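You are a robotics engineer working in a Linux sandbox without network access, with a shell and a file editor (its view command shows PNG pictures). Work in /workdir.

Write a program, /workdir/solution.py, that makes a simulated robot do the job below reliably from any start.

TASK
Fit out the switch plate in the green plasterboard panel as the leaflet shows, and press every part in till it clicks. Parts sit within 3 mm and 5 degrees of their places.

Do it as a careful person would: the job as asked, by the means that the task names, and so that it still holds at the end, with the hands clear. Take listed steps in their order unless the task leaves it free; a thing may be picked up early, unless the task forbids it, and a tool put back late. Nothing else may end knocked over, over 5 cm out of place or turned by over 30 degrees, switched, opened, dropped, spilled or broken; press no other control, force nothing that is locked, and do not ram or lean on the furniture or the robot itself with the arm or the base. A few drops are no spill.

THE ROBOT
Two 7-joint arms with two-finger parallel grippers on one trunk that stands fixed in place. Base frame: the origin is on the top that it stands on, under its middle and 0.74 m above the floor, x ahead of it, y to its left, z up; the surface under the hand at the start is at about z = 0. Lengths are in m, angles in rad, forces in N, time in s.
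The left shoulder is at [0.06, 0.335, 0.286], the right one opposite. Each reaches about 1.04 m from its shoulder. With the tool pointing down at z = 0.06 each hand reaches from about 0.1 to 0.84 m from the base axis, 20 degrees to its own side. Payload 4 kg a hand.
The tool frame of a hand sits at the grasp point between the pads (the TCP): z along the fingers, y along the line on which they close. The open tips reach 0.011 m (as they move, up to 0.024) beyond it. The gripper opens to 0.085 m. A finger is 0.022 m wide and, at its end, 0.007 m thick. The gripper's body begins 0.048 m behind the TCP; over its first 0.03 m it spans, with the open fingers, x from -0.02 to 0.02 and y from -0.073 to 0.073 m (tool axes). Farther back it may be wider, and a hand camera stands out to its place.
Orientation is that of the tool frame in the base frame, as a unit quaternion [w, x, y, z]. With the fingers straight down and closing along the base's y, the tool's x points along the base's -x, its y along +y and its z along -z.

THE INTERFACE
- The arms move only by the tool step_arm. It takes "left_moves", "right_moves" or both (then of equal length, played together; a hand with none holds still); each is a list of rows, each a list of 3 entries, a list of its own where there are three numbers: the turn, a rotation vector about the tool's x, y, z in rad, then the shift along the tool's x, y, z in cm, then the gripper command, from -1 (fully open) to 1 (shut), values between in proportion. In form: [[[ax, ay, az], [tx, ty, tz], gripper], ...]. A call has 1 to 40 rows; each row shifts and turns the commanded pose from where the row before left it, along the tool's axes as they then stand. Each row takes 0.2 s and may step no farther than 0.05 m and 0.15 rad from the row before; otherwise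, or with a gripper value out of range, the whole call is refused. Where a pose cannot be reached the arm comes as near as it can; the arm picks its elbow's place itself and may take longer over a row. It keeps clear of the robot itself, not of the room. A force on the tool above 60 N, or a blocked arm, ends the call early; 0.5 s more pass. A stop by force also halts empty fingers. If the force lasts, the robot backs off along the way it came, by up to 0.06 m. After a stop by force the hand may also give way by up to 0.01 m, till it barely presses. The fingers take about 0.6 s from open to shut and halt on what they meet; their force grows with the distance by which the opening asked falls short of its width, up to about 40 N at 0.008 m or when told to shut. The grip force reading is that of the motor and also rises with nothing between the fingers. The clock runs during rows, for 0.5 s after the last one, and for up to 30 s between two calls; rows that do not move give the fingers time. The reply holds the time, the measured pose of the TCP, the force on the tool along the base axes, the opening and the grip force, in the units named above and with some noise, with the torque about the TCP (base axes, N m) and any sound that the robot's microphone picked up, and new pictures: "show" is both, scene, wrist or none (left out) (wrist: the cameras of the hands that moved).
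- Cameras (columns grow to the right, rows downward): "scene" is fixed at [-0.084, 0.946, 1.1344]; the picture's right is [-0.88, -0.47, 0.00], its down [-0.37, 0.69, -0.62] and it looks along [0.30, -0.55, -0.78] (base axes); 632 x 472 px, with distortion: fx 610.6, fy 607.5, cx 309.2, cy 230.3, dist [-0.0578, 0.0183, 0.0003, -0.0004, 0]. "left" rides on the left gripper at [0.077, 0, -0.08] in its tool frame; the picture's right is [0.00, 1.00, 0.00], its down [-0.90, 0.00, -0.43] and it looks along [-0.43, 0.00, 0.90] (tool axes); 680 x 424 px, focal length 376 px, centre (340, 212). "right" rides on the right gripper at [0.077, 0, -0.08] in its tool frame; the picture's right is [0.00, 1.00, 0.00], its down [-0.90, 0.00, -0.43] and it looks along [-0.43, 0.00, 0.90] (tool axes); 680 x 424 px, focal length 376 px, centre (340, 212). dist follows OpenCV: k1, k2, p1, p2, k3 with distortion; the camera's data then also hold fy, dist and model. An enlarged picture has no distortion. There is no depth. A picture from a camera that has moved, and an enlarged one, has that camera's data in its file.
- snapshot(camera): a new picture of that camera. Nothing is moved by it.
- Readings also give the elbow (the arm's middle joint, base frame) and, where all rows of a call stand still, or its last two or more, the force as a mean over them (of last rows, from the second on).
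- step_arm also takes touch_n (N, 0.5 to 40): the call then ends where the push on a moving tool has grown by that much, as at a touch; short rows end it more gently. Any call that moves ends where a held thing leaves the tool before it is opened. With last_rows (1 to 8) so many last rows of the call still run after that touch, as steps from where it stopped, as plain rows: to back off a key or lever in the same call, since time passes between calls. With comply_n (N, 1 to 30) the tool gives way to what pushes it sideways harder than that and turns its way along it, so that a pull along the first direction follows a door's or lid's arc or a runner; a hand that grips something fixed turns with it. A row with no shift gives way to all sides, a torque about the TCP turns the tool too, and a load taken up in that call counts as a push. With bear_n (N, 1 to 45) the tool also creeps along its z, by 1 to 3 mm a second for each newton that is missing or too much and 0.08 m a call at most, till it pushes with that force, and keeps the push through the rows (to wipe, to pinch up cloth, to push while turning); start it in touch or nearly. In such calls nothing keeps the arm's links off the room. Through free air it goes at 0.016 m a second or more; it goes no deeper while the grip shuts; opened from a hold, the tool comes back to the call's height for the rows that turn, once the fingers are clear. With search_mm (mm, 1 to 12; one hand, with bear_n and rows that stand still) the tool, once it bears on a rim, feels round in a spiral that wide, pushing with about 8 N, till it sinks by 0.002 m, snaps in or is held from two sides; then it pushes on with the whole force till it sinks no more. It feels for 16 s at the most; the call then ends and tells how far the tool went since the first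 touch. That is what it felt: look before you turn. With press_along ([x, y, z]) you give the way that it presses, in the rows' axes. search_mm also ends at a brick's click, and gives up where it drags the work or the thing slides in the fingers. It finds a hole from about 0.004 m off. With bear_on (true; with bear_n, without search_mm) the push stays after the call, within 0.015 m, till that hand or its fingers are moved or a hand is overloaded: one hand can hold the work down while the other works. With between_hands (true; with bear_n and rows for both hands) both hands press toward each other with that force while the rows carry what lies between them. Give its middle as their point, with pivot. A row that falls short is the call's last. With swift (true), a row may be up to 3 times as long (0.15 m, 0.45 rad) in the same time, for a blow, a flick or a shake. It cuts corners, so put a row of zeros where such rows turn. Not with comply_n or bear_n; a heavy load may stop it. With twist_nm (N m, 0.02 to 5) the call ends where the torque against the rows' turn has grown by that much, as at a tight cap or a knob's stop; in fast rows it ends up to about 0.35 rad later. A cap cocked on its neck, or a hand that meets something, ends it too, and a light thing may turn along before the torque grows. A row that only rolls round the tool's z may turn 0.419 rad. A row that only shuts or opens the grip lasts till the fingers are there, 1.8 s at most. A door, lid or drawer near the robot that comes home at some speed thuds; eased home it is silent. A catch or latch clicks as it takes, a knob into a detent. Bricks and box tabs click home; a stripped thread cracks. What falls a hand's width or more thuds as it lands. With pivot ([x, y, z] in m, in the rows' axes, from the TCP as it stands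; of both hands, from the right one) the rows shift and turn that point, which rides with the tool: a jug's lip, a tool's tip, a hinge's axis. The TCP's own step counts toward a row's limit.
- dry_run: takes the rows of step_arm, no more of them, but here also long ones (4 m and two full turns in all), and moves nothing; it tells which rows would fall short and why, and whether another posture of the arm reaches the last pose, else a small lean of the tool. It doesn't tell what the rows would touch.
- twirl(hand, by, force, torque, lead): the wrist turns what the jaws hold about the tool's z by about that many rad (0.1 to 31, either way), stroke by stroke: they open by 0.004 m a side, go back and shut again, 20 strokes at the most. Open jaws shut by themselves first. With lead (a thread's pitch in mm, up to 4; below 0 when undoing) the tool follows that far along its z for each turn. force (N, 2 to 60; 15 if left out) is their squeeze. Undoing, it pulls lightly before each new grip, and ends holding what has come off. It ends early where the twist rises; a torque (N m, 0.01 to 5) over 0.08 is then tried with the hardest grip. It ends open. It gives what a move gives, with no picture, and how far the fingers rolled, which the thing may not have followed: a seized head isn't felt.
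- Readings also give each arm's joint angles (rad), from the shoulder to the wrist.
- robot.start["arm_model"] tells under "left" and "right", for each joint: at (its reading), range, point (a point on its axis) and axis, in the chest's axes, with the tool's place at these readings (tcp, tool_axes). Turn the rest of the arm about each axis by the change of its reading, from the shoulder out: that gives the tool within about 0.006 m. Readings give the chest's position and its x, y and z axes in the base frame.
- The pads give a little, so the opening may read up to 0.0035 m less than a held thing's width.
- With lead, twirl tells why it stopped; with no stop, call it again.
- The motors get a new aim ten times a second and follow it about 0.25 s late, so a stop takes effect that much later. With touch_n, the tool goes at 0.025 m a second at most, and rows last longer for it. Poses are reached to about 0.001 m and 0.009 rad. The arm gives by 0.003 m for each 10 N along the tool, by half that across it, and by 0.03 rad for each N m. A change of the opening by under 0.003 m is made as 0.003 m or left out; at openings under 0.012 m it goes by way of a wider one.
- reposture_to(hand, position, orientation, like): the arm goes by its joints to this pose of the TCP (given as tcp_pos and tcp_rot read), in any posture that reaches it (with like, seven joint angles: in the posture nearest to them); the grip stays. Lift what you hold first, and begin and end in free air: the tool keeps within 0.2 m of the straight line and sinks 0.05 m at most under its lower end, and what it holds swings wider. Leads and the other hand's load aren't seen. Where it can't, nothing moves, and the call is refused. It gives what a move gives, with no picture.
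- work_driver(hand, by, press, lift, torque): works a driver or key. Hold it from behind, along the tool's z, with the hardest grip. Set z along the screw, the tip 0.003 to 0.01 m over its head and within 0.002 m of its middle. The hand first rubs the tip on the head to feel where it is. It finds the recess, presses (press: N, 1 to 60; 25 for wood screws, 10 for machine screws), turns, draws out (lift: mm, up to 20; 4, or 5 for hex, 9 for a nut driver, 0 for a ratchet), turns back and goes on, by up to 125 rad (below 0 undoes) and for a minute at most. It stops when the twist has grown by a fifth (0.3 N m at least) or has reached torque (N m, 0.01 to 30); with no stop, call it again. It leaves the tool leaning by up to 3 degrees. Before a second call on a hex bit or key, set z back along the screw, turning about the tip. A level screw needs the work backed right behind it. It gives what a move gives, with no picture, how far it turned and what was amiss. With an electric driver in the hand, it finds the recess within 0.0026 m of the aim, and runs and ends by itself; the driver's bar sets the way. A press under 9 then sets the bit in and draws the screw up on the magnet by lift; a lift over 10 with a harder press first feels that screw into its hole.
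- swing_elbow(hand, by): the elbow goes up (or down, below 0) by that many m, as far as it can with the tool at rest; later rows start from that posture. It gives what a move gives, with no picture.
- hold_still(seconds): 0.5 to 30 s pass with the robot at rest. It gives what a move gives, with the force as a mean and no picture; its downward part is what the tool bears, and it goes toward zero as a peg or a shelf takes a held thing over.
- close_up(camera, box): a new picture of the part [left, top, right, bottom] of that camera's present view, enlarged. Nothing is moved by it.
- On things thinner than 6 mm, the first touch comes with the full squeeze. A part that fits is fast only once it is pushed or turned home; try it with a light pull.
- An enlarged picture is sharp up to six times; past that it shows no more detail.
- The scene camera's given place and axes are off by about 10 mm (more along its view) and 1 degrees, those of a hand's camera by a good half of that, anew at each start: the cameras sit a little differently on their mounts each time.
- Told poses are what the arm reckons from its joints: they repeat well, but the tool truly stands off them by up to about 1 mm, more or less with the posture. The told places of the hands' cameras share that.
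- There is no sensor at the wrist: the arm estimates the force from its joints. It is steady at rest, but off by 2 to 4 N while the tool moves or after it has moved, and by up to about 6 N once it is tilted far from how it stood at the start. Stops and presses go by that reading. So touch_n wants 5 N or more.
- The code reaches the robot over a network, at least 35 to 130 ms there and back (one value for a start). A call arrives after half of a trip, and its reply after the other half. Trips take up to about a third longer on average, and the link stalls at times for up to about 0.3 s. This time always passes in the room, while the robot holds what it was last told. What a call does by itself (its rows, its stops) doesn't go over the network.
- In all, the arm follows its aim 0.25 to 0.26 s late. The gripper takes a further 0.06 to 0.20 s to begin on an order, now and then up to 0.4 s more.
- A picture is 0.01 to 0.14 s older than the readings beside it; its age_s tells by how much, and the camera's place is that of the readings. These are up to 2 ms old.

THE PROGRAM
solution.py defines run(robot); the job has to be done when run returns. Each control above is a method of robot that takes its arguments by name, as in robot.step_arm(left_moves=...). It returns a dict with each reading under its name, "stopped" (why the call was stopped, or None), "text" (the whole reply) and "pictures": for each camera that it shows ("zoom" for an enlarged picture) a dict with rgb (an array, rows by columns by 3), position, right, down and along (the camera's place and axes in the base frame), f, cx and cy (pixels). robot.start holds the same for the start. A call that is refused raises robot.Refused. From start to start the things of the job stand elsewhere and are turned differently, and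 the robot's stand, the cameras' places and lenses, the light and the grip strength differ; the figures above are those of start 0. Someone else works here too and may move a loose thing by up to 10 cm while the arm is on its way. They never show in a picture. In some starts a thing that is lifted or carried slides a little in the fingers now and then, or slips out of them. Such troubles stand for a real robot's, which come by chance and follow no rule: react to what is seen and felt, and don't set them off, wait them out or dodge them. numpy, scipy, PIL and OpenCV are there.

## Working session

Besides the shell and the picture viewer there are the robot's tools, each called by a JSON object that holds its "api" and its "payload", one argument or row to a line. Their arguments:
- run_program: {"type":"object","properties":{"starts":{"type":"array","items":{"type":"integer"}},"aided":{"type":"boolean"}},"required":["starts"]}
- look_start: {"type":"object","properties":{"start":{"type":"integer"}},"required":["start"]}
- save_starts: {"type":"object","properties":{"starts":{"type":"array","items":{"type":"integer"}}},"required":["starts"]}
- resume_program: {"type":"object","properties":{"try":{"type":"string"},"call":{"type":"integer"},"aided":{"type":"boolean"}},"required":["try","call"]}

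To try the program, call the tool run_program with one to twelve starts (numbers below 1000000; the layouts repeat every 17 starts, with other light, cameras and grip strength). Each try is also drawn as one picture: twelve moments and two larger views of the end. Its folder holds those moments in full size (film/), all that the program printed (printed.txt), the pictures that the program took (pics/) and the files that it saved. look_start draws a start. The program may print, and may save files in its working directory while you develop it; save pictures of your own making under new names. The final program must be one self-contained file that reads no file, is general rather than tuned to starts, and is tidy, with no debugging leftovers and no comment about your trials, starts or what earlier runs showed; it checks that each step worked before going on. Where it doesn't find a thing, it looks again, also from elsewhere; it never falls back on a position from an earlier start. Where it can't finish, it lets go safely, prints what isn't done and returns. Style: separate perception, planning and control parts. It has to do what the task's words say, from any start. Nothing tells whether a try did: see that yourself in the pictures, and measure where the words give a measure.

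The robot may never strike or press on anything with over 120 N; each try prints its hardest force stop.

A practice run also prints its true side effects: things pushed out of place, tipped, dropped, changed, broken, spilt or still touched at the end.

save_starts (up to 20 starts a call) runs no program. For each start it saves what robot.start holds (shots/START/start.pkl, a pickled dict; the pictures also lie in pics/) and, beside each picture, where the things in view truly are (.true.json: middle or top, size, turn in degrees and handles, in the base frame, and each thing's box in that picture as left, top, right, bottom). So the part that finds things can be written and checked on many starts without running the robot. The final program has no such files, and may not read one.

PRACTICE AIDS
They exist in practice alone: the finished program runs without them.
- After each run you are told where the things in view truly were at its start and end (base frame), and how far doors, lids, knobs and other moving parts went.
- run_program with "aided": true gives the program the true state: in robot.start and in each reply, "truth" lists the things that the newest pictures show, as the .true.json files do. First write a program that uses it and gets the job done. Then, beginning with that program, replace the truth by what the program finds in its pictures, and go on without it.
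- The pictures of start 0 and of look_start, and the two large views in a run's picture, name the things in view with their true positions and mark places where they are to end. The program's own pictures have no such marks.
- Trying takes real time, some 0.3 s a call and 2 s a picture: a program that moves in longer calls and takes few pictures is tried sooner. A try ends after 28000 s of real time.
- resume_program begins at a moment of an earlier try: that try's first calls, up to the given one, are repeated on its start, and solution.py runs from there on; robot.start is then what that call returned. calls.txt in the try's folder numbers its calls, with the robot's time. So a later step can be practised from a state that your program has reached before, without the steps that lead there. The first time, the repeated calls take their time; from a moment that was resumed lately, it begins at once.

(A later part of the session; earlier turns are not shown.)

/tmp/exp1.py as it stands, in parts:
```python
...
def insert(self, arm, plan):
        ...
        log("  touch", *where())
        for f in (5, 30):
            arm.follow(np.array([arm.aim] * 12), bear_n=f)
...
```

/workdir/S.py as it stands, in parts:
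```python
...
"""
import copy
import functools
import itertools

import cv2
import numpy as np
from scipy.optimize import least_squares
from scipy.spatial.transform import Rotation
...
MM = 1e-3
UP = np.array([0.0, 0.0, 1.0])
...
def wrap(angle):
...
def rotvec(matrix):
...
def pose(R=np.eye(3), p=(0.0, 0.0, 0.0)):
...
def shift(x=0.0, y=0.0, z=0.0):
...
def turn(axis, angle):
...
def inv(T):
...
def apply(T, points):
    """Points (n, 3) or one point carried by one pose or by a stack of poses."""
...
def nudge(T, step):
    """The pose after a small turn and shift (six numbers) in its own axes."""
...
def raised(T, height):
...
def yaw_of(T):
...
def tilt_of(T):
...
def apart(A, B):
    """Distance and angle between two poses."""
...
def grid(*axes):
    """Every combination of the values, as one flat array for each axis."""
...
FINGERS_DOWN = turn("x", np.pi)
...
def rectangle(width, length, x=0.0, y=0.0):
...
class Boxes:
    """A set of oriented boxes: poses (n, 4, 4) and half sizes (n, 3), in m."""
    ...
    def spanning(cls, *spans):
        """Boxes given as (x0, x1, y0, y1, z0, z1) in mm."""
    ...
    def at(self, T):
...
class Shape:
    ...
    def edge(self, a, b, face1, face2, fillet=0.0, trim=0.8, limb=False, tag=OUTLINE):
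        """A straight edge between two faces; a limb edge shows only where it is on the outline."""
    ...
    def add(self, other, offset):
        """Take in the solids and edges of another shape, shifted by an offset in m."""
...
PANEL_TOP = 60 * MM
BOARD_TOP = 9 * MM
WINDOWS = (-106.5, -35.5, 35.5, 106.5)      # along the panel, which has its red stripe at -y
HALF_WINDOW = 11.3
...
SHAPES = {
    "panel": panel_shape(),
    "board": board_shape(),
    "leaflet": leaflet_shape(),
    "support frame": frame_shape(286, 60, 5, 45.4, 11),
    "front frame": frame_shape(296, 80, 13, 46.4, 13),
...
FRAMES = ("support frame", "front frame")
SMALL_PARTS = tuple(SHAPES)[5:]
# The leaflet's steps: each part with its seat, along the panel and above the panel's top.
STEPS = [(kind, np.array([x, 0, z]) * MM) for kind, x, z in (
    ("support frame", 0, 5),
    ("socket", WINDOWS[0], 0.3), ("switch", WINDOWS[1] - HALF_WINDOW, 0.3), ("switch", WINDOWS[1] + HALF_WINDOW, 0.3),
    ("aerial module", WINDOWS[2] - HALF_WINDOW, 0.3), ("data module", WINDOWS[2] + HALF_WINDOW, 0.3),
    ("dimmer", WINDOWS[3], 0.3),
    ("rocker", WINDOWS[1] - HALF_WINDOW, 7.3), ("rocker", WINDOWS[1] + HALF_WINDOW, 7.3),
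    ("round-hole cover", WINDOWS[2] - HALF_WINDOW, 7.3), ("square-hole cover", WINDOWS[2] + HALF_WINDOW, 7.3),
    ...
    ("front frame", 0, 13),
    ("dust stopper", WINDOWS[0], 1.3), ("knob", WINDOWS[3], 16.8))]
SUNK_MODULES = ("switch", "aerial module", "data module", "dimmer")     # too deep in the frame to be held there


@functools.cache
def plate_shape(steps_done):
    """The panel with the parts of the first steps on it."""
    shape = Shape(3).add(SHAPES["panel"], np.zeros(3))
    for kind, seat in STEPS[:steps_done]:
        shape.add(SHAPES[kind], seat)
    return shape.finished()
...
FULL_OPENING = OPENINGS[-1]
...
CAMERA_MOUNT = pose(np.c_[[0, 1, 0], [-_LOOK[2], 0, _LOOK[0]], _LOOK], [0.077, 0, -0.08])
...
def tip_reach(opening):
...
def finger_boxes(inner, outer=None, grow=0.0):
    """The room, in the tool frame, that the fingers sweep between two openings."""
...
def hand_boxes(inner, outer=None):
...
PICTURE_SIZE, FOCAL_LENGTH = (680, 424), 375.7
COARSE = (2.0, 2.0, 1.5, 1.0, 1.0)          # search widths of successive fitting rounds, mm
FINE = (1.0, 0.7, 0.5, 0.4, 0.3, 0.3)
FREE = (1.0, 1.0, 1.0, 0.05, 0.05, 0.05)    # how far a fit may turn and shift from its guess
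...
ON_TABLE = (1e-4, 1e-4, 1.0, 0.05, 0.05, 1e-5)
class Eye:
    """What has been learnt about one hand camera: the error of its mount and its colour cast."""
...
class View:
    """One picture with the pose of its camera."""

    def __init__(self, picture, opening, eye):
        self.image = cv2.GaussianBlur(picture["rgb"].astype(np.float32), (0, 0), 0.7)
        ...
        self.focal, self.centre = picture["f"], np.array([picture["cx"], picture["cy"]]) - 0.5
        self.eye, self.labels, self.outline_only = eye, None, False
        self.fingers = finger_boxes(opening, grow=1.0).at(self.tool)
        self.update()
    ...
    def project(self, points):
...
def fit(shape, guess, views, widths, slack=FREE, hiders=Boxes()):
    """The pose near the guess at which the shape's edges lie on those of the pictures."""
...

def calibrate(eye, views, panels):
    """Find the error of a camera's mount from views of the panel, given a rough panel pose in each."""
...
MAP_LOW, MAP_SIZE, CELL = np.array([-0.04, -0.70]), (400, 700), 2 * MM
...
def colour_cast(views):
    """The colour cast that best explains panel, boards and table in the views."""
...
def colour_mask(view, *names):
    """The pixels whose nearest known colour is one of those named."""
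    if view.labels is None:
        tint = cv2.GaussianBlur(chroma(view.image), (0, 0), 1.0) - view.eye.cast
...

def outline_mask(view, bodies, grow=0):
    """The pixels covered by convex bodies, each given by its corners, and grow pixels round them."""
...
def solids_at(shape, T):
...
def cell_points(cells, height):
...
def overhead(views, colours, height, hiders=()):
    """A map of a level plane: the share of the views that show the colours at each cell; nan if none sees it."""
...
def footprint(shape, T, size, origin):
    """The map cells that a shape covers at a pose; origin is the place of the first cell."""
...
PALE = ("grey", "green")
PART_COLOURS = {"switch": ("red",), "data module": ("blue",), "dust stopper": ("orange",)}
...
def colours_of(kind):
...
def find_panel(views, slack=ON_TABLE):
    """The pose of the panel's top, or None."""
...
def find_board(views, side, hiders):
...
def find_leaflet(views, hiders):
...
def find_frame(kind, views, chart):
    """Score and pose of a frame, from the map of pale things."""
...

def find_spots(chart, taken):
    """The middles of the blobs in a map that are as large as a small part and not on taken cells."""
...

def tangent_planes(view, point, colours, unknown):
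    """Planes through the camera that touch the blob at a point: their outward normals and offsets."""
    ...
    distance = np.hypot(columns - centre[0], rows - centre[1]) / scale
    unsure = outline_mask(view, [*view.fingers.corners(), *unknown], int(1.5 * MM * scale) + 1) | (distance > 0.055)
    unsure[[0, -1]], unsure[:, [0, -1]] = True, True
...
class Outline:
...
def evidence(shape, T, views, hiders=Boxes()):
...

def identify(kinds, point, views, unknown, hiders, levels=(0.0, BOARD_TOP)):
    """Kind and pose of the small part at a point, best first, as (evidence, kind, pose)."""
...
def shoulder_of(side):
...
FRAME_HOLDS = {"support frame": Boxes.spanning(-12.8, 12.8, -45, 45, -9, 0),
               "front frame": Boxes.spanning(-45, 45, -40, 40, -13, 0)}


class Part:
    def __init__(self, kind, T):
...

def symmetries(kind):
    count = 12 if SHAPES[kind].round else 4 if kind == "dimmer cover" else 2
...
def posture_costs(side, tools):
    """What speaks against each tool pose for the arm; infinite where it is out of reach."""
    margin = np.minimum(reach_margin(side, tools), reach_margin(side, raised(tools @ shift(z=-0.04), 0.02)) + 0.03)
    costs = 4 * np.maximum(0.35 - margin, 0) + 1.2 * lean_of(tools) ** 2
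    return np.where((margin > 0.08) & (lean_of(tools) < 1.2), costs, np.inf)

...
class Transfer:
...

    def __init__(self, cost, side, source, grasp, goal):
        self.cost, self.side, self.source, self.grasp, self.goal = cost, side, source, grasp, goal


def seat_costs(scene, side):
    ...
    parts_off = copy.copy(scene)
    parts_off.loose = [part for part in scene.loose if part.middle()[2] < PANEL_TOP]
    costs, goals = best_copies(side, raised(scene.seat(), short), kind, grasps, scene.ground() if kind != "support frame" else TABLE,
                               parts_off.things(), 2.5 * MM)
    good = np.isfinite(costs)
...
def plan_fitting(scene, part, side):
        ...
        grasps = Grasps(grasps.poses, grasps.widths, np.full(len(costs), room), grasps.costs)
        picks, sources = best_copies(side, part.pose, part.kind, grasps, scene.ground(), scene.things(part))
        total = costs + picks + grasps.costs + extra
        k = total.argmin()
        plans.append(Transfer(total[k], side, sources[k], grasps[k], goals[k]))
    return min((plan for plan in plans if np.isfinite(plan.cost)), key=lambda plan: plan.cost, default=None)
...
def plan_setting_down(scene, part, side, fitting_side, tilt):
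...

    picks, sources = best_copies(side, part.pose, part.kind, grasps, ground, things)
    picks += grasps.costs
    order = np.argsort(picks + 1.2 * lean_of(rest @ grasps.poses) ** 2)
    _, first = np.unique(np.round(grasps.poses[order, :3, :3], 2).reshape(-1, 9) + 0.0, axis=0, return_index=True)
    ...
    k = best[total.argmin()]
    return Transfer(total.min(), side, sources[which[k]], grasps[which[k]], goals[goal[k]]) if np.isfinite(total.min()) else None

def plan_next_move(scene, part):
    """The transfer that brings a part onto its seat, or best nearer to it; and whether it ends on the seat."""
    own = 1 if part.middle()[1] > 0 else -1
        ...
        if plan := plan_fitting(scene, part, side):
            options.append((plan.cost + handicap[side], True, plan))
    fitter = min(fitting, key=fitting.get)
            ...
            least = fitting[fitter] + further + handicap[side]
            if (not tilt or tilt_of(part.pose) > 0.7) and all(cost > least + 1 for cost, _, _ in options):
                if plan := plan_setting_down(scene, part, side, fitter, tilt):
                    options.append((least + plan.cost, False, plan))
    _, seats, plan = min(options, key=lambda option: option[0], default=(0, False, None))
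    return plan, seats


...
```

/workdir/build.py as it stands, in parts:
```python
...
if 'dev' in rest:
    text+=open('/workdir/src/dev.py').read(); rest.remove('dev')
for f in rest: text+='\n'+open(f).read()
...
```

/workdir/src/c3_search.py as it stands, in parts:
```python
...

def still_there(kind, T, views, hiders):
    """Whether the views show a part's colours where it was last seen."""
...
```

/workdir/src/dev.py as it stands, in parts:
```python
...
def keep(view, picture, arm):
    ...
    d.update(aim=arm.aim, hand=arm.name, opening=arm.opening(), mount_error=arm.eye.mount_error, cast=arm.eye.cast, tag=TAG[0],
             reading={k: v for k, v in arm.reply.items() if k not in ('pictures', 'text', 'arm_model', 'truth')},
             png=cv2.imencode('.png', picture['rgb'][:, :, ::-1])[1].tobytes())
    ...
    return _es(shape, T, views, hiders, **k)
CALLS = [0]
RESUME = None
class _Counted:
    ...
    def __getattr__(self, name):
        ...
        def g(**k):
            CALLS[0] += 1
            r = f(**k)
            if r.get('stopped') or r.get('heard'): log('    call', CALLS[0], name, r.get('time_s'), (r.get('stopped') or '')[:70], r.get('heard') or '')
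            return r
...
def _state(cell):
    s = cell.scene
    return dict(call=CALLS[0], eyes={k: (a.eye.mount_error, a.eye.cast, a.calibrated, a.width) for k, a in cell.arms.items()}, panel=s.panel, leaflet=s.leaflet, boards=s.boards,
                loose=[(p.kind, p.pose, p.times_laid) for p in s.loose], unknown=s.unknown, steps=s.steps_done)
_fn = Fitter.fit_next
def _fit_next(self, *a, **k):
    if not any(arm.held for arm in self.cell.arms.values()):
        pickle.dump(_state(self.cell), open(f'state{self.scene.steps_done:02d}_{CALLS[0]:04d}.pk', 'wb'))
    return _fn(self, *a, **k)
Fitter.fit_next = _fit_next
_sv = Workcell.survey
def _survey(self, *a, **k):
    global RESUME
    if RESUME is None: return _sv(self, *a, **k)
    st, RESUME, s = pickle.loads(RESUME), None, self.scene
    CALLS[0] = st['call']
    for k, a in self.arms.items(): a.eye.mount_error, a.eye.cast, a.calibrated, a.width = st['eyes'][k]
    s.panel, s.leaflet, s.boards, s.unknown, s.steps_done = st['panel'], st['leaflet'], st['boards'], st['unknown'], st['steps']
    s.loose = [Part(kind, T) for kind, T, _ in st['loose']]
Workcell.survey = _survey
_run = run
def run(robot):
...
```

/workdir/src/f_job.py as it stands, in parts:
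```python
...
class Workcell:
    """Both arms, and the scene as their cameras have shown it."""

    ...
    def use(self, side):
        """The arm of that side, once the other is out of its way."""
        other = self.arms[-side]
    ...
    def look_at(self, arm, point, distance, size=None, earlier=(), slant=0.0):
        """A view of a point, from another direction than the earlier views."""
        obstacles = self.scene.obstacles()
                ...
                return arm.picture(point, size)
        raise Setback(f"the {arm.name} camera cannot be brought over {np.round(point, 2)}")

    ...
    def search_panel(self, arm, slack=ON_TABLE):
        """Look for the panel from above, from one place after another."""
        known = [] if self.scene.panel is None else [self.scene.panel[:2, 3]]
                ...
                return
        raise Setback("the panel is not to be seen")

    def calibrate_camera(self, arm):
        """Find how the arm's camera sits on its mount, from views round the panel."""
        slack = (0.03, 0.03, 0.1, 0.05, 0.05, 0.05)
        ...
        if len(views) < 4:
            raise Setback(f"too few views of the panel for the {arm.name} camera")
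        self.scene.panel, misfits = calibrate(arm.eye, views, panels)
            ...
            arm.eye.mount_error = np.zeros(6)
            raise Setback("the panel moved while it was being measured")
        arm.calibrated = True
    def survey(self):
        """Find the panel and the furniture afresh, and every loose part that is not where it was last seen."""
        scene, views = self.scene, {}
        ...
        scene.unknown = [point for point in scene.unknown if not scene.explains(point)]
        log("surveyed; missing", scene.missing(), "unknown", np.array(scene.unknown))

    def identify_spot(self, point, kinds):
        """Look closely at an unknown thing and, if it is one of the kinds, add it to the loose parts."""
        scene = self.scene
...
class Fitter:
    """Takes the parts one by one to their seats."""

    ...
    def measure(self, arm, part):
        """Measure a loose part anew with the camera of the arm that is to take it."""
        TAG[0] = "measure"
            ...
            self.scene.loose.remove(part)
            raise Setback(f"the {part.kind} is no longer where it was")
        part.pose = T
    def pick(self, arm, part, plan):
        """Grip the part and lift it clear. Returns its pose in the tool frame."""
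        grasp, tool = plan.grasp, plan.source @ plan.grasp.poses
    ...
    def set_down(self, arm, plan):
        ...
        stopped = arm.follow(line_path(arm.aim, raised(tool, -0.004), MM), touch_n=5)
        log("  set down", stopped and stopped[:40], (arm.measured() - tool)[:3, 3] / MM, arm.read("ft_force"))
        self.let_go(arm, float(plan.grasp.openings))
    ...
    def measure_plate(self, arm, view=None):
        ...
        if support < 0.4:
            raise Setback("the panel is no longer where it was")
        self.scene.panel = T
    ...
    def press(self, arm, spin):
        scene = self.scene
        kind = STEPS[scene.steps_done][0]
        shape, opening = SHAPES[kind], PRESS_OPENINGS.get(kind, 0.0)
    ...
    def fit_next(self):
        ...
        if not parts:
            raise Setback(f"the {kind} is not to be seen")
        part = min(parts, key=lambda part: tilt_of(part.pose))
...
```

```bash
cd /workdir; cut -c1-140 runs/017_start36/log.txt | grep -v "call\|^plate\|at grasp" | head -60
```

```text
==== STEP 7 rocker 829.5
measured rocker 1 0.855 p[ 182.8 -265.3    0.6] yaw -132.7 z[ 0.2 -0.3]+1.00 (np.float64(0.0009823945231596568), np.float64(0.01421917684947
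plan left seats 1.4122 p[374.1  93.8  66.8] yaw -175.4 z[-0.  0.]+1.00
hover 3 0.9145 [0.0985, 0.0031, -0.0787] lean 0.3464 w 0.0446 0.005
  gripped 0.0446 [-1.0, 2.3, 1.5]
held 4 0.8925 turn [-0.4, -0.1, -0.1] shift [0.51, 0.0, 1.06]
held 6 0.8467 turn [-0.1, 0.2, 0.0] shift [-0.05, 0.0, 0.1]
TRY 0
  touch [-0.67, 0.11, 3.69] [-0.4, 0.8, 2.5] []
  bear 5 [-0.88, -0.02, 3.49] [-0.8, 1.1, 5.0] []
  bear 30 [-1.25, -0.14, -0.11] [-4.3, 7.5, 30.0] []
SETBACK the left hand did not arrive (it fell short) [(873.9, [], 0.0446, 'p[373.1  93.1 109.6] yaw 4.4 z[-0.5  0.3]-1.00'), (829.5, [], 0.0
```

```bash
cd /workdir && sed -i 's/for f in (5, 30):/for f in (5, 30, 1.5):/' /tmp/exp1.py && python3 resume.py 015_start36 7 0 /tmp/exp1.py
```

```text
/workdir/runs/015_start36/state07_0568.pk call 568
```

{"api": "resume_program", "payload": {
  "try": "015_start36",
  "call": 568
}}

```text
start 36: the program ran to its end; ended at 949 s after 69 calls; force stops 0; side effects: switch rocker is still touched; picture: runs/018_start36/film.png
truly, at the start (base frame, m): plasterboard panel middle [0.328, 0.09, 0.03], turned -176.0 degrees; support frame middle [0.405, 0.457, 0.015], turned 2.0 degrees; socket module middle [0.565, 0.379, 0.03], turned -6.0 degrees; switch module middle [0.254, 0.265, 0.019], turned -88.0 degrees; rocker middle [0.343, -0.139, 0.011], turned 119.0 degrees; switch module middle [0.38, 0.369, 0.02], turned -120.0 degrees; rocker middle [0.183, -0.265, 0.005], turned 47.0 degrees; aerial module middle [0.272, 0.367, 0.02], turned -36.0 degrees; data module middle [0.375, 0.246, 0.017], turned -78.0 degrees; dimmer module middle [0.529, 0.238, 0.029], turned 16.0 degrees; round hole cover middle [0.522, -0.161, 0.014], turned 125.0 degrees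; square hole cover middle [0.498, -0.237, 0.014], turned -116.0 degrees; dimmer cover middle [0.575, -0.262, 0.014], turned 41.0 degrees; front frame middle [0.375, -0.394, 0.015], turned 29.0 degrees; dimmer knob middle [0.462, -0.164, 0.017], turned 37.0 degrees; cover board middle [0.42, -0.265, 0.005], turned -90.0 degrees
truly, at the end (base frame, m): plasterboard panel middle [0.328, 0.09, 0.03], turned -176.0 degrees; support frame middle [0.328, 0.09, 0.06], turned -176.0 degrees; socket module middle [0.434, 0.098, 0.056], turned 4.0 degrees; switch module middle [0.352, 0.092, 0.053], turned -175.0 degrees; rocker middle [0.375, 0.094, 0.099], turned 5.0 degrees; switch module middle [0.375, 0.094, 0.053], turned 4.0 degrees; rocker middle [0.352, 0.092, 0.072], turned 5.0 degrees; aerial module middle [0.304, 0.087, 0.056], turned 4.0 degrees; data module middle [0.281, 0.087, 0.055], turned -176.0 degrees; dimmer module middle [0.222, 0.081, 0.06], turned -176.0 degrees; round hole cover middle [0.522, -0.161, 0.014], turned 125.0 degrees; front frame middle [0.375, -0.394, 0.015], turned 29.0 degrees; module board middle [0.408, 0.377, 0.005], turned -88.0 degrees; switch plate leaflet middle [0.685, 0.05, 0.133], turned -90.0 degrees; cover board middle [0.42, -0.265, 0.005], turned -90.0 degrees
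```

```bash
cd /workdir; cut -c1-140 runs/018_start36/log.txt | grep -v "call\|^plate\|at grasp\|^measured\|^hover\|gripped" | head -60
```

```text
==== STEP 7 rocker 829.5
plan left seats 1.4121 p[374.1  93.8  66.8] yaw -175.4 z[-0.  0.]+1.00
held 4 0.8836 turn [-0.4, 0.1, 0.2] shift [1.03, 0.3, 0.68]
held 6 0.8603 turn [-0.2, 0.1, -0.2] shift [-0.03, -0.0, 0.0]
TRY 0
  touch [-0.84, -0.13, 3.49] [0.0, 0.7, 2.1] []
  bear 5 [-0.73, -0.09, 3.39] [0.1, 2.5, 4.9] []
  bear 30 [-1.14, -0.21, 0.29] [-4.2, 7.7, 30.4] []
  bear 1.5 [-0.75, -0.29, 1.19] [-0.2, 0.7, 1.8] []
held 8 0.8435 turn [0.8, -0.1, 0.4] shift [-0.42, 0.01, 0.55]
held 10 0.8174 turn [-0.3, 0.3, -0.1] shift [0.5, -0.0, -0.74]
TRY 1
  touch [-0.99, -0.08, 3.66] [-0.6, 1.4, -0.1] []
  bear 5 [-1.01, -0.19, 3.76] [0.8, 4.2, 6.2] []
  bear 30 [-1.24, -0.02, 0.76] [-3.1, 7.0, 29.8] ['snap']
  bear 1.5 [-1.19, -0.02, 0.76] [2.5, 2.3, 1.3] ['snap']
LATCHED
==== STEP 8 rocker 897.6
plan right seats 1.9414 p[351.6  91.4  67. ] yaw 4.4 z[-0. -0.]+1.00
held 15 0.7002 turn [-0.6, 0.5, 0.6] shift [0.02, -0.7, -0.47]
held 17 0.7217 turn [0.7, -0.3, 0.5] shift [0.04, -0.1, -0.12]
TRY 0
  touch [0.03, 0.33, 7.23] [0.7, 0.5, 3.9] []
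  bear 5 [0.03, 0.33, 7.13] [0.5, 0.3, 5.7] []
  bear 30 [0.05, 0.16, 6.43] [-2.5, -7.6, 30.5] []
  bear 1.5 [-0.75, -0.01, 9.04] [0.2, 0.8, 0.7] []
```

```bash
cd /workdir && f(){ sed -n "/STEP $2 /,/STEP $(($2+1)) /p" runs/015_start$1/log.txt | grep -v "^measured\|^hover\|at grasp\|gripped\|stopped in\|press 15\|bear 10\|press touch" | cut -c1-100; }; f 35 12; f 39 12; f 41 12; f 39 10 | tail -13; f 41 14 | head -22
```

```text
==== STEP 12 front frame 1269.0
plan right seats 1.6317 p[296.1  18.2  72.6] yaw 13.7 z[-0. -0.]+1.00
held 247 0.868 turn [-0.3, -0.2, 0.0] shift [0.28, -0.18, -0.67]
plate 248 0.7713 [0.1, 0.21, -0.06] 0.0144
held 249 0.866 turn [0.7, -0.5, 0.2] shift [-0.03, 0.05, -0.47]
  above [0.24, 0.53, 24.03] [0.5, -0.4, -1.4] []
  touch [-0.19, 0.47, 2.63] [1.0, -1.9, 0.3] []
    call 1022 step_arm 1438.4  snap
  bear 25 [-0.4, 0.01, -0.27] [-2.1, -6.5, 22.2] ['snap']
  bear 42 [0.23, 0.04, -2.17] [-5.7, -10.6, 42.5] ['snap']
    call 1024 step_arm 1442.7  pop
  eased [0.13, 0.06, -0.97] [1.4, -0.3, 0.8] ['snap', 'pop']
  press 4 1.59 [0.9, -0.3, 2.9] []
    call 1033 step_arm 1457.9  snap
  press 28 0.29 [-3.1, -6.6, 28.0] ['snap']
  press 42 0.29 [-5.4, -10.3, 42.9] ['snap']
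  press 4 0.29 [0.6, -0.8, 4.6] ['snap']
CHECK front frame 251 0.6277 p[ 0.1  0.5 -0.6] yaw 0.0 z[0.1 0.4]+1.00
==== STEP 13 dust stopper 1269.0
==== STEP 12 front frame 922.2
plan right seats 1.1917 p[427.2 -52.1  72.3] yaw 77.2 z[-0. -0.]+1.00
held 209 0.7875 turn [-0.5, -0.4, 0.3] shift [0.44, 0.0, -1.9]
plate 210 0.7493 [-0.18, 0.28, -0.07] 0.0176
held 211 0.8669 turn [-0.3, 0.1, -0.1] shift [-0.4, -0.13, 0.05]
  above [-0.15, 0.46, 23.2] [1.3, -0.5, 0.4] []
  touch [-0.29, 0.13, 1.5] [0.9, -1.1, -0.2] []
  bear 25 [0.08, -0.1, 1.0] [-3.0, -6.5, 24.8] []
    call 854 step_arm 1182.0  snap
  bear 42 [-0.3, 0.21, -0.2] [-10.9, -11.2, 42.4] ['snap']
    call 855 step_arm 1184.1  pop
  eased [-0.14, -0.05, 1.5] [0.0, -1.0, 1.4] ['snap', 'pop']
  press 4 1.75 [0.3, -1.9, 3.7] []
  press 28 1.45 [-4.6, -5.6, 28.0] []
    call 865 step_arm 1201.0  snap
  press 42 0.35 [-7.5, -10.2, 43.4] ['snap']
  press 4 0.55 [0.7, -1.9, 4.1] ['snap']
CHECK front frame 213 0.6523 p[ 0.1  0.2 -0.2] yaw 0.1 z[-0.1  2.1]+1.00
==== STEP 13 dust stopper 922.2
==== STEP 12 front frame 889.8
plan right seats 2.2277 p[263.   63.8  72.7] yaw -21.0 z[-0.  0.]+1.00
held 205 0.834 turn [1.0, -0.4, -0.1] shift [0.47, 0.39, 0.09]
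plate 206 0.7598 [-0.42, 0.32, -0.54] 0.1839
held 207 0.8458 turn [0.5, -0.1, -0.2] shift [-0.02, 0.06, 0.31]
  above [0.37, 0.14, 23.8] [-0.5, 1.6, 2.6] []
  touch [0.47, -0.14, 8.4] [-0.6, 0.7, 1.7] []
    call 831 step_arm 1179.1  snap
  bear 25 [0.68, -0.58, -0.12] [1.1, -9.0, 23.2] ['snap']
  bear 42 [0.58, -0.52, -0.63] [0.1, -14.6, 41.5] ['snap']
  eased [0.62, -0.62, -0.53] [0.4, -4.4, 1.7] ['snap']
  press 4 1.22 [-0.6, 0.6, 4.7] []
  press 28 1.12 [-3.7, -5.9, 27.6] []
  press 42 1.12 [-5.8, -9.9, 41.9] []
  press 4 1.32 [-0.3, 1.2, 2.6] []
CHECK front frame 209 0.5482 p[ 0.6  0.1 -0.3] yaw -0.0 z[-0.  -1.4]+1.00
==== STEP 13 dust stopper 889.8
  touch [0.05, 0.04, 1.76] [1.0, -1.2, 1.7] []
    call 767 step_arm 1051.1  snap
  bear 25 [-0.05, 0.41, 0.76] [-5.4, -8.1, 25.6] ['snap']
  bear 42 [0.71, 0.29, -3.15] [-9.6, -10.0, 41.6] ['snap']
    call 769 step_arm 1055.4  pop
  eased [0.47, 0.02, -1.75] [1.2, 2.4, 1.3] ['snap', 'pop']
  press 4 1.2 [0.2, -1.9, 4.2] []
    call 777 step_arm 1069.0  snap
  press 28 -0.1 [-5.0, -8.2, 28.0] ['snap']
  press 42 -0.3 [-6.8, -11.7, 43.1] ['snap']
  press 4 0.1 [-0.3, -2.6, 4.9] ['snap']
CHECK square-hole cover 194 0.9414 p[-0.2 -0.  -0.1] yaw -0.7 z[-0.1  0.1]+1.00
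==== STEP 11 dimmer cover 922.2
==== STEP 14 knob 889.8
plan right seats 1.0865 p[362.8  26.4  76.5] yaw 39.1 z[-0.  0.]+1.00
held 224 0.8272 turn [0.2, -0.7, -0.0] shift [-0.24, -0.09, -1.06]
plate 225 0.7143 [-0.08, -0.96, -0.4] 0.019
held 226 0.8507 turn [0.0, 0.0, 0.0] shift [0.08, -0.01, -0.11]
plate 227 0.7724 [0.06, 0.22, 0.32] 0.0113
  above [-0.19, -0.36, 15.35] [-0.8, 0.2, 2.6] []
  touch [0.08, 0.06, 2.25] [-0.8, 0.9, 2.8] []
  bear 25 [-0.04, 0.38, 1.95] [-5.7, -4.8, 26.0] []
  bear 42 [0.78, 1.76, -3.35] [-7.7, -8.1, 42.0] []
  eased [0.58, 1.08, -2.15] [-0.4, 3.3, 1.5] []
  press 4 2.34 [-1.2, 0.6, 3.3] []
  press 28 2.04 [-5.6, -5.5, 26.6] []
    call 929 step_arm 1332.4  snap
  press 42 1.04 [-8.3, -9.3, 41.9] ['snap']
  press 4 1.24 [-1.0, 0.0, 5.1] ['snap']
CHECK knob 229 0.7129 p[-0.  -0.  -0.1] yaw -12.7 z[-0.1  0.1]+1.00
END 15
cpu 103.9109 calls 937 pictures 230
```

```bash
cd /workdir && python3 pv.py 3 0.7 runs/015_start36:155,157,158,r159 runs/018_start36:17,18
```

```text
(no output)
```

View /workdir/v/a.jpg

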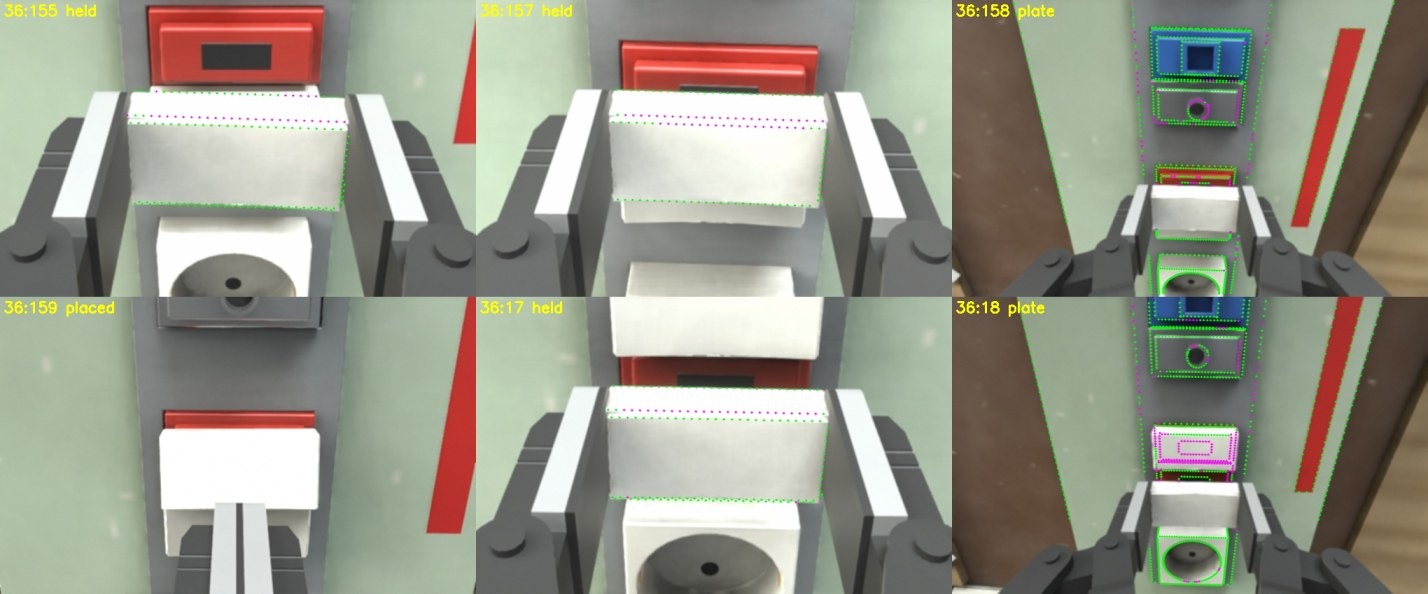

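```bash
cd /workdir && grep "^spot\|^frame" runs/015_start38/log.txt | cut -c1-150; grep -B6 -A3 "reposture" runs/015_start35/log.txt | cut -c1-150; cat /tmp/t10.py
```

```text
frame support frame 0.6016 p[507.8 520.4  15.7] yaw 1.7 z[-0.  10.5]+0.98
frame front frame 0.7321 p[ 431.1 -313.2   22.1] yaw -0.3 z[ 0.2 -0.4]+1.00
spot [0.2624, 0.3911, 0.014] 23 0.7971 (256, 'socket', 'p[274.6 387.9  34.6] yaw 87.4 z[ 0.7 -0.2]+1.00')
spot [0.3411, 0.3271, 0.014] 25 0.6946 (196, 'dimmer', 'p[336.2 325.3  34.2] yaw 169.1 z[-0.1 -0.1]+1.00')
spot [0.4435, 0.3135, 0.014] 27 0.7375 (138, 'switch', 'p[434.8 311.6  20.4] yaw 146.5 z[-55.8  12.4]+0.07')
spot [0.486, 0.3851, 0.014] 29 0.7518 (163, 'switch', 'p[481.6 389.   19.1] yaw 84.4 z[-11.1  56.1]+0.05')
spot [0.5296, 0.4415, 0.014] 31 0.7242 (142, 'aerial module', 'p[522.9 430.4  19.1] yaw 60.5 z[-11.  -56.2]+0.05')
spot [0.5426, 0.3676, 0.014] 33 0.7166 (163, 'data module', 'p[533.7 365.5  19.8] yaw -30.1 z[-57.2   1.8]+0.04')
spot [0.232, -0.2861, 0.014] 35 0.8235 (131, 'rocker', 'p[ 229.9 -287.8    1.1] yaw 0.6 z[ 0.4 -0.4]+1.00')
spot [0.3172, -0.1238, 0.014] 37 0.8492 (154, 'round-hole cover', 'p[ 325.2 -136.6    8.9] yaw 43.7 z[-0.2 -0.4]+1.00')
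spot [0.3293, -0.2274, 0.014] 39 0.9161 (169, 'dimmer cover', 'p[ 328.3 -228.7    9. ] yaw 60.6 z[ 0.3 -0.3]+1.00')
spot [0.5176, -0.1585, 0.014] 41 0.7243 (93, 'rocker', 'p[ 515.3 -161.2   10.4] yaw 45.0 z[4.4 5.1]+0.99')
spot [0.5191, -0.2255, 0.014] 43 0.7948 (79, 'dust stopper', 'p[ 516.7 -227.4   10. ] yaw -146.7 z[-0.4  0.6]+1.00')
spot [0.588, -0.1913, 0.014] 45 0.7391 (52, 'knob', 'p[ 579.7 -192.6    8.9] yaw 5.0 z[ 0.4 -0.2]+1.00')
spot [0.0335, 0.6961, 0.014] 47 0 []
==== STEP 8 rocker 1044.7
measured rocker 185 0.8104 p[ 211.5 -203.5    6.9] yaw -14.2 z[-32.5   8.8]+0.81 (np.float64(0.00019436479130414375), np.float64(0.008229867497435329)
plan left seats 2.0941 p[272.6  12.4  67.2] yaw 13.8 z[-0. -0.]+1.00
hover 187 0.9252 [-0.1253, -0.2137, -0.2341] lean 36.0473 w 0.0446 0.005
  at grasp [-0.3588, -0.7419, 0.6574]
  gripped 0.0447 [1.0, 1.6, 4.6]
  reposture left True [1.192, 1.019, -0.757, 1.71, 1.492, 1.237, 0.695]
held 188 0.7992 turn [0.7, 2.2, 0.9] shift [1.54, -0.23, 0.26]
plate 189 0.8041 [0.06, -0.45, -0.11] -0.0459
held 190 0.8202 turn [0.2, 0.1, 0.1] shift [0.01, -0.03, 0.05]
import sys; sys.path.insert(0,'/workdir')
import S; from S import *; from dv import *
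from multiprocessing import Pool
A=pickle.load(open('/workdir/big.pk','rb')); R=pickle.load(open('/workdir/parts.pk','rb'))
def one(n):
    r=[g for g in GATHER if num(g)==n][0]; sc=Scene(); W=A[n]; sc.panel=eyes(S,r)['left'].panel; sc.leaflet=W['leaflet']; sc.boards=[W['board',h] for h in ('left','right')]
    sc.loose=[Part(k,W[k]) for k in FRAMES]+[Part(o['found'][0][1],o['found'][0][2]) for o in R if o['n']==n]
    out=[]; t=time.time()
    for k,(kind,_) in enumerate(STEPS):
        sc.steps_done=k; ps=[p for p in sc.loose if p.kind==kind]
        if not ps: continue
        p=ps[0]; side=1 if p.middle()[1]>0 else -1; txt=kind[:4]+kind[-1]
        for it in range(4):
            f,seats=plan_next_move(sc,p)
            if f is None: txt+=':NONE'; break
            txt+=':'+('O' if f.side*p.middle()[1]<0 else '')
            if seats: txt+=f'{f.cost:.1f}'+(f'L{np.degrees(lean_of(f.grasp.poses)):.0f}' if lean_of(f.grasp.poses)>.01 else ''); break
            txt+=f"{'m' if tilt_of(f.goal)<.1 else 's'}{f.cost:.1f}({np.degrees(lean_of(f.source@f.grasp.poses)):.0f},{np.degrees(lean_of(f.goal@f.grasp.poses)):.0f})"; p.pose=f.goal
        if n==17 and f: print(kind,'w',f.grasp.widths,f.grasp.rooms,'tip',np.round(apply(f.grasp.poses,[0,0,tip_reach(f.grasp.widths)])/MM,1),'n',len(grasps_on(kind).costs))
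        sc.loose.remove(p); out+=[txt] if ':' in txt[6:] or 'O' in txt or 'L' in txt or f.cost>3.3 else []
    return f'{n} t{time.time()-t:.0f} '+' '.join(out)
if __name__=='__main__':
    for o in Pool(2).imap(one,sorted(A)): print(o)
```

```bash
cd /workdir && cp -r src /tmp/src_015 && cat > src/e_control.py <<'EOF'


# ======================================================================================
# Control: one arm
# ======================================================================================

GIVE = 0.3 * MM     # how far the arm yields for each newton on the tool


class Setback(Exception):
    """A step did not go as planned; the caller looks again and retries."""


class Arm:
    """Moves one hand and takes its pictures. It keeps track of the pose that it has commanded."""

    def __init__(self, robot, name, sounds):
        self.robot, self.name, self.sounds = robot, name, sounds
        self.side = 1 if name == "left" else -1
        self.reply = robot.start
        self.aim = self.measured()
        self.width = FULL_OPENING
        self.eye = Eye()
        self.calibrated = False
        self.held = None        # the part in the fingers, with its pose in the tool frame
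        self.idle_force = 0.0

    def read(self, key):
        return np.array(self.reply[f"{self.name}_{key}"])

    def measured(self):
        return pose(Rotation.from_quat(np.roll(self.read("tcp_rot"), -1)).as_matrix(), self.read("tcp_pos"))

    def opening(self):
        return float(self.read("opening"))

    def body(self):
        if self.held:
            return hand_boxes(self.opening()) + self.held.boxes()
        return hand_boxes(*sorted((self.opening(), self.width)))

    def _call(self, control, **arguments):
        try:
            reply = getattr(self.robot, control)(**arguments)
        except self.robot.Refused as refusal:
            raise Setback(f"{control} was refused: {refusal}") from None
        self.sounds += re.findall("snap|pop", str(reply.get("heard")))
        return reply

    def _mind_hold(self):
        if self.held and ("left the tool" in str(self.reply["stopped"]) or self.opening() < self.held.grip_width - 5 * MM):
            kind, self.held = self.held.kind, None
            raise Setback(f"the {kind} slipped out of the fingers")

    def _rows(self, path):
        steps = inv(np.concatenate([[self.aim], path[:-1]])) @ path
        grip = float(np.clip(1 - 2 * self.width / FULL_OPENING, -1, 1))
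        return [[rotvec(T[:3, :3]).tolist(), (100 * T[:3, 3]).tolist(), grip] for T in steps]

    def follow(self, path, loaded=False, **options):
        """Play a path; loaded says that it ends pressing on something. Returns why it was stopped, or None."""
        while len(path):
            piece, path = path[:40], path[40:]
            self.reply = self._call("step_arm", **{f"{self.name}_moves": self._rows(piece)}, **options)
            stopped, measured = self.reply["stopped"], self.measured()
            distance, angle = apart(measured, piece[-1])
            if "bear_n" in options:
                self.aim = raised(measured, -GIVE * max(self.load(), 0))
            elif loaded and not stopped:
                self.aim = piece[-1]
            elif stopped or distance > 2.5 * MM or angle > 0.03:
                self.aim = measured
            else:
                error = inv(piece[-1]) @ measured
                self.aim = nudge(piece[-1], 0.25 * np.r_[rotvec(error[:3, :3]), error[:3, 3]])
            self._mind_hold()
            if stopped and "left the tool" in stopped:
                path = refined(self.aim, np.concatenate([piece[np.argmin(apart(piece, measured)[0]):], path]))
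            elif stopped:
                return stopped
        return None

    def run_path(self, path):
        """Play a path through free air and make sure that the hand got to its end."""
        stopped = self.follow(np.concatenate([path, path[-1:]]))
        distance, angle = apart(self.measured(), path[-1])
        if stopped or distance > 4 * MM or angle > 0.04:
            raise Setback(f"the {self.name} hand did not arrive ({stopped or 'it fell short'})")

    def line(self, goal, step=0.04):
        self.run_path(line_path(self.aim, goal, step))

    def set_width(self, width):
        self.width = min(width, FULL_OPENING)
        self.follow(np.array([self.aim]))

    def load(self):
        """The upward force on the tool, beyond what was read before the last approach."""
        return self.read("ft_force")[2] - self.idle_force

    def feel_along(self, *stations, force=6):
        """Go slowly through the stations till something is touched. Returns whether it was."""
        self.idle_force = np.clip(self.read("ft_force")[2], -3, 3)
        starts = [self.aim, *stations[:-1]]
        legs = [line_path(A, B, MM if B is stations[-1] else 4 * MM) for A, B in zip(starts, stations)]
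        return self.follow(np.concatenate(legs), touch_n=force) is not None

    def push(self, force, floor, enough=lambda: False):
        """Press straight down with growing force, but not so far that the TCP sinks under the floor."""
        for _ in range(16):
            missing = force - self.load()
            if missing < 1.5 or self.measured()[2, 3] < floor or enough():
                break
            if self.follow(np.array([raised(self.aim, -min(missing * GIVE, 3 * MM))] * 3), loaded=True):
                break

    def ease(self):
        """Take the load off the tool without pulling at what it holds."""
        self.follow(line_path(self.aim, raised(self.measured(), -0.5 * MM), 3 * MM))

    def feel_for_hole(self):
        down = self.aim[:3, :3].T @ -UP
        self.follow(np.array([self.aim] * 5), bear_n=10, search_mm=3, press_along=down.tolist())

    def let_go(self, width):
        """Open the fingers that wide and draw them back."""
        self.ease()
        self.held = None
        self.set_width(width)
        self.line(self.aim @ shift(z=-0.035), step=0.015)

    def rise(self, height):
        """Go straight up to that height, or as far as the arm reaches."""
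        self.follow(line_path(self.aim, raised(self.aim, max(height - self.aim[2, 3], 0))))

    def reposture(self, T):
        """Go to a pose by the joints, into the posture with the elbow up."""
        orientation = np.roll(Rotation.from_matrix(T[:3, :3]).as_quat(), 1)
        self.reply = self._call("reposture_to", hand=self.name, position=T[:3, 3].tolist(), orientation=orientation.tolist(),
                                like=posture(self.side, T).tolist())
        self.aim = self.measured()
        self._mind_hold()

    def _path_to(self, goal, obstacles):
        return plan_path(self.side, self.aim, self.read("joint angles")[6], goal, self.body(), obstacles)

    def _in_reach(self, path):
        rows = self._rows(path[:40])
        return "fall short" not in self._call("dry_run", **{f"{self.name}_moves": rows})["text"]

    def travel(self, goal, obstacles):
        """Go to a pose over the obstacles, with whatever the hand carries."""
        path = self._path_to(goal, obstacles)
        if path is None or not self._in_reach(path):
            log("  reposture", self.name, path is None, self.read("joint angles"))
            self.rise(0.24)
            self.reposture(shift(0.40, 0.25 * self.side, 0.28) @ FINGERS_DOWN)
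            path = self._path_to(goal, obstacles)
            if path is None:
                raise Setback(f"no path for the {self.name} hand")
        self.run_path(path)

    def picture(self, point=None, size=None, of_held=False):
        """A view from the hand's camera; with a size, enlarged to show that much around the point."""
        if size is None:
            picture = self._call("snapshot", camera=self.name)["pictures"][self.name]
        else:
            x, y, depth = apply(inv(nudge(self.aim @ CAMERA_MOUNT, self.eye.mount_error)), point)
            centre = np.array(PICTURE_SIZE) / 2
            half = centre * np.clip(FOCAL_LENGTH * size / depth / PICTURE_SIZE[1], 1 / 6, 0.995)
            middle = np.clip(centre + FOCAL_LENGTH * np.array([x, y]) / depth, half, 2 * centre - half)
            box = [int(v) for v in (*(middle - half), *(middle + half))]
            picture = self._call("close_up", camera=self.name, box=box)["pictures"]["zoom"]
        hiders = finger_boxes(self.opening() + 5 * MM * of_held, grow=1.0)
        if self.held and not of_held:
            hiders += self.held.boxes()
        return keep(View(picture, hiders, self.eye), picture, self)
EOF
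cat > src/f_looking.py <<'EOF'


# ======================================================================================
# Control: looking round
# ======================================================================================

SURVEY_POINTS = ((0.27, 0.20), (0.52, 0.20), (0.54, 0.44), (0.27, 0.44))
PANEL_SEARCH_POINTS = ((0.35, 0.0), (0.35, 0.15), (0.35, -0.15), (0.25, 0.0), (0.48, 0.0))
CALIBRATION_VIEWS = ((-2.4, 0.45, 0.30), (-1.4, 0.1, 0.26), (-0.4, 0.45, 0.34), (0.5, 0.1, 0.26), (1.5, 0.45, 0.30),
                     (2.2, 0.1, 0.28))      # heading from the arm's own, lean and distance


class Workcell:
    """Both arms, and the scene as their cameras have shown it."""

    def __init__(self, robot):
        self.sounds = []
        self.arms = {1: Arm(robot, "left", self.sounds), -1: Arm(robot, "right", self.sounds)}
        self.scene = Scene()
        self.active = self.arms[1]
        self.record = None      # arm, panel pose and views of the plate with nothing loose on it
        self.surveys = 0

    def park(self, arm):
        place = shift(0.30, 0.58 * arm.side, 0.27) @ turn("z", 0.8 * arm.side) @ FINGERS_DOWN
        if apart(arm.aim, place)[0] > 0.02:
            arm.travel(place, self.scene.obstacles())
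            arm.reposture(place)

    def use(self, side):
        """The arm of that side, once the other is out of its way."""
        self.park(self.arms[-side])
        self.active = self.arms[side]
        return self.active

    def look_at(self, arm, point, distance, size=None, earlier=(), slant=0.0):
        """A view of a point, from another direction than the earlier views."""
        obstacles = self.scene.obstacles()
        arm.width = FULL_OPENING
        for further in (0.0, 0.05, 0.10):
            T = plan_view(arm, point, distance + further, obstacles, [view.origin for view in earlier], slant)
            if T is not None:
                arm.travel(T, obstacles)
                return arm.picture(point, size)
        raise Setback(f"the {arm.name} camera cannot be brought over {np.round(point, 2)}")

    def look_round(self, arm, point, distance, size=None, count=2, slant=0.4):
        views = []
        for _ in range(count):
            views.append(self.look_at(arm, point, distance, size, views, slant))
        return views

    def search_panel(self, arm, slack=ON_TABLE):
        """Look for the panel from above, from one place after another."""
        scene = self.scene
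        last_seen = [] if scene.panel is None else [scene.panel[:2, 3]]
        scene.panel = None
        for x, y in (*last_seen, *PANEL_SEARCH_POINTS):
            view = self.look_at(arm, np.array([x, y, PANEL_TOP]), 0.36)
            if not arm.calibrated:
                arm.eye.cast = colour_cast([view])
            if (T := find_panel([view], slack)) is not None:
                scene.panel = shift(*T[:2, 3], PANEL_TOP) @ turn("z", yaw_of(T))
                return
        raise Setback("the panel is not to be seen")

    def calibrate_camera(self, arm):
        """Find how the arm's camera sits on its mount, from views round the panel."""
        slack = (0.03, 0.03, 0.1, 0.05, 0.05, 0.05)
        self.search_panel(arm, slack)
        middle, views, panels = self.scene.panel[:3, 3], [], []
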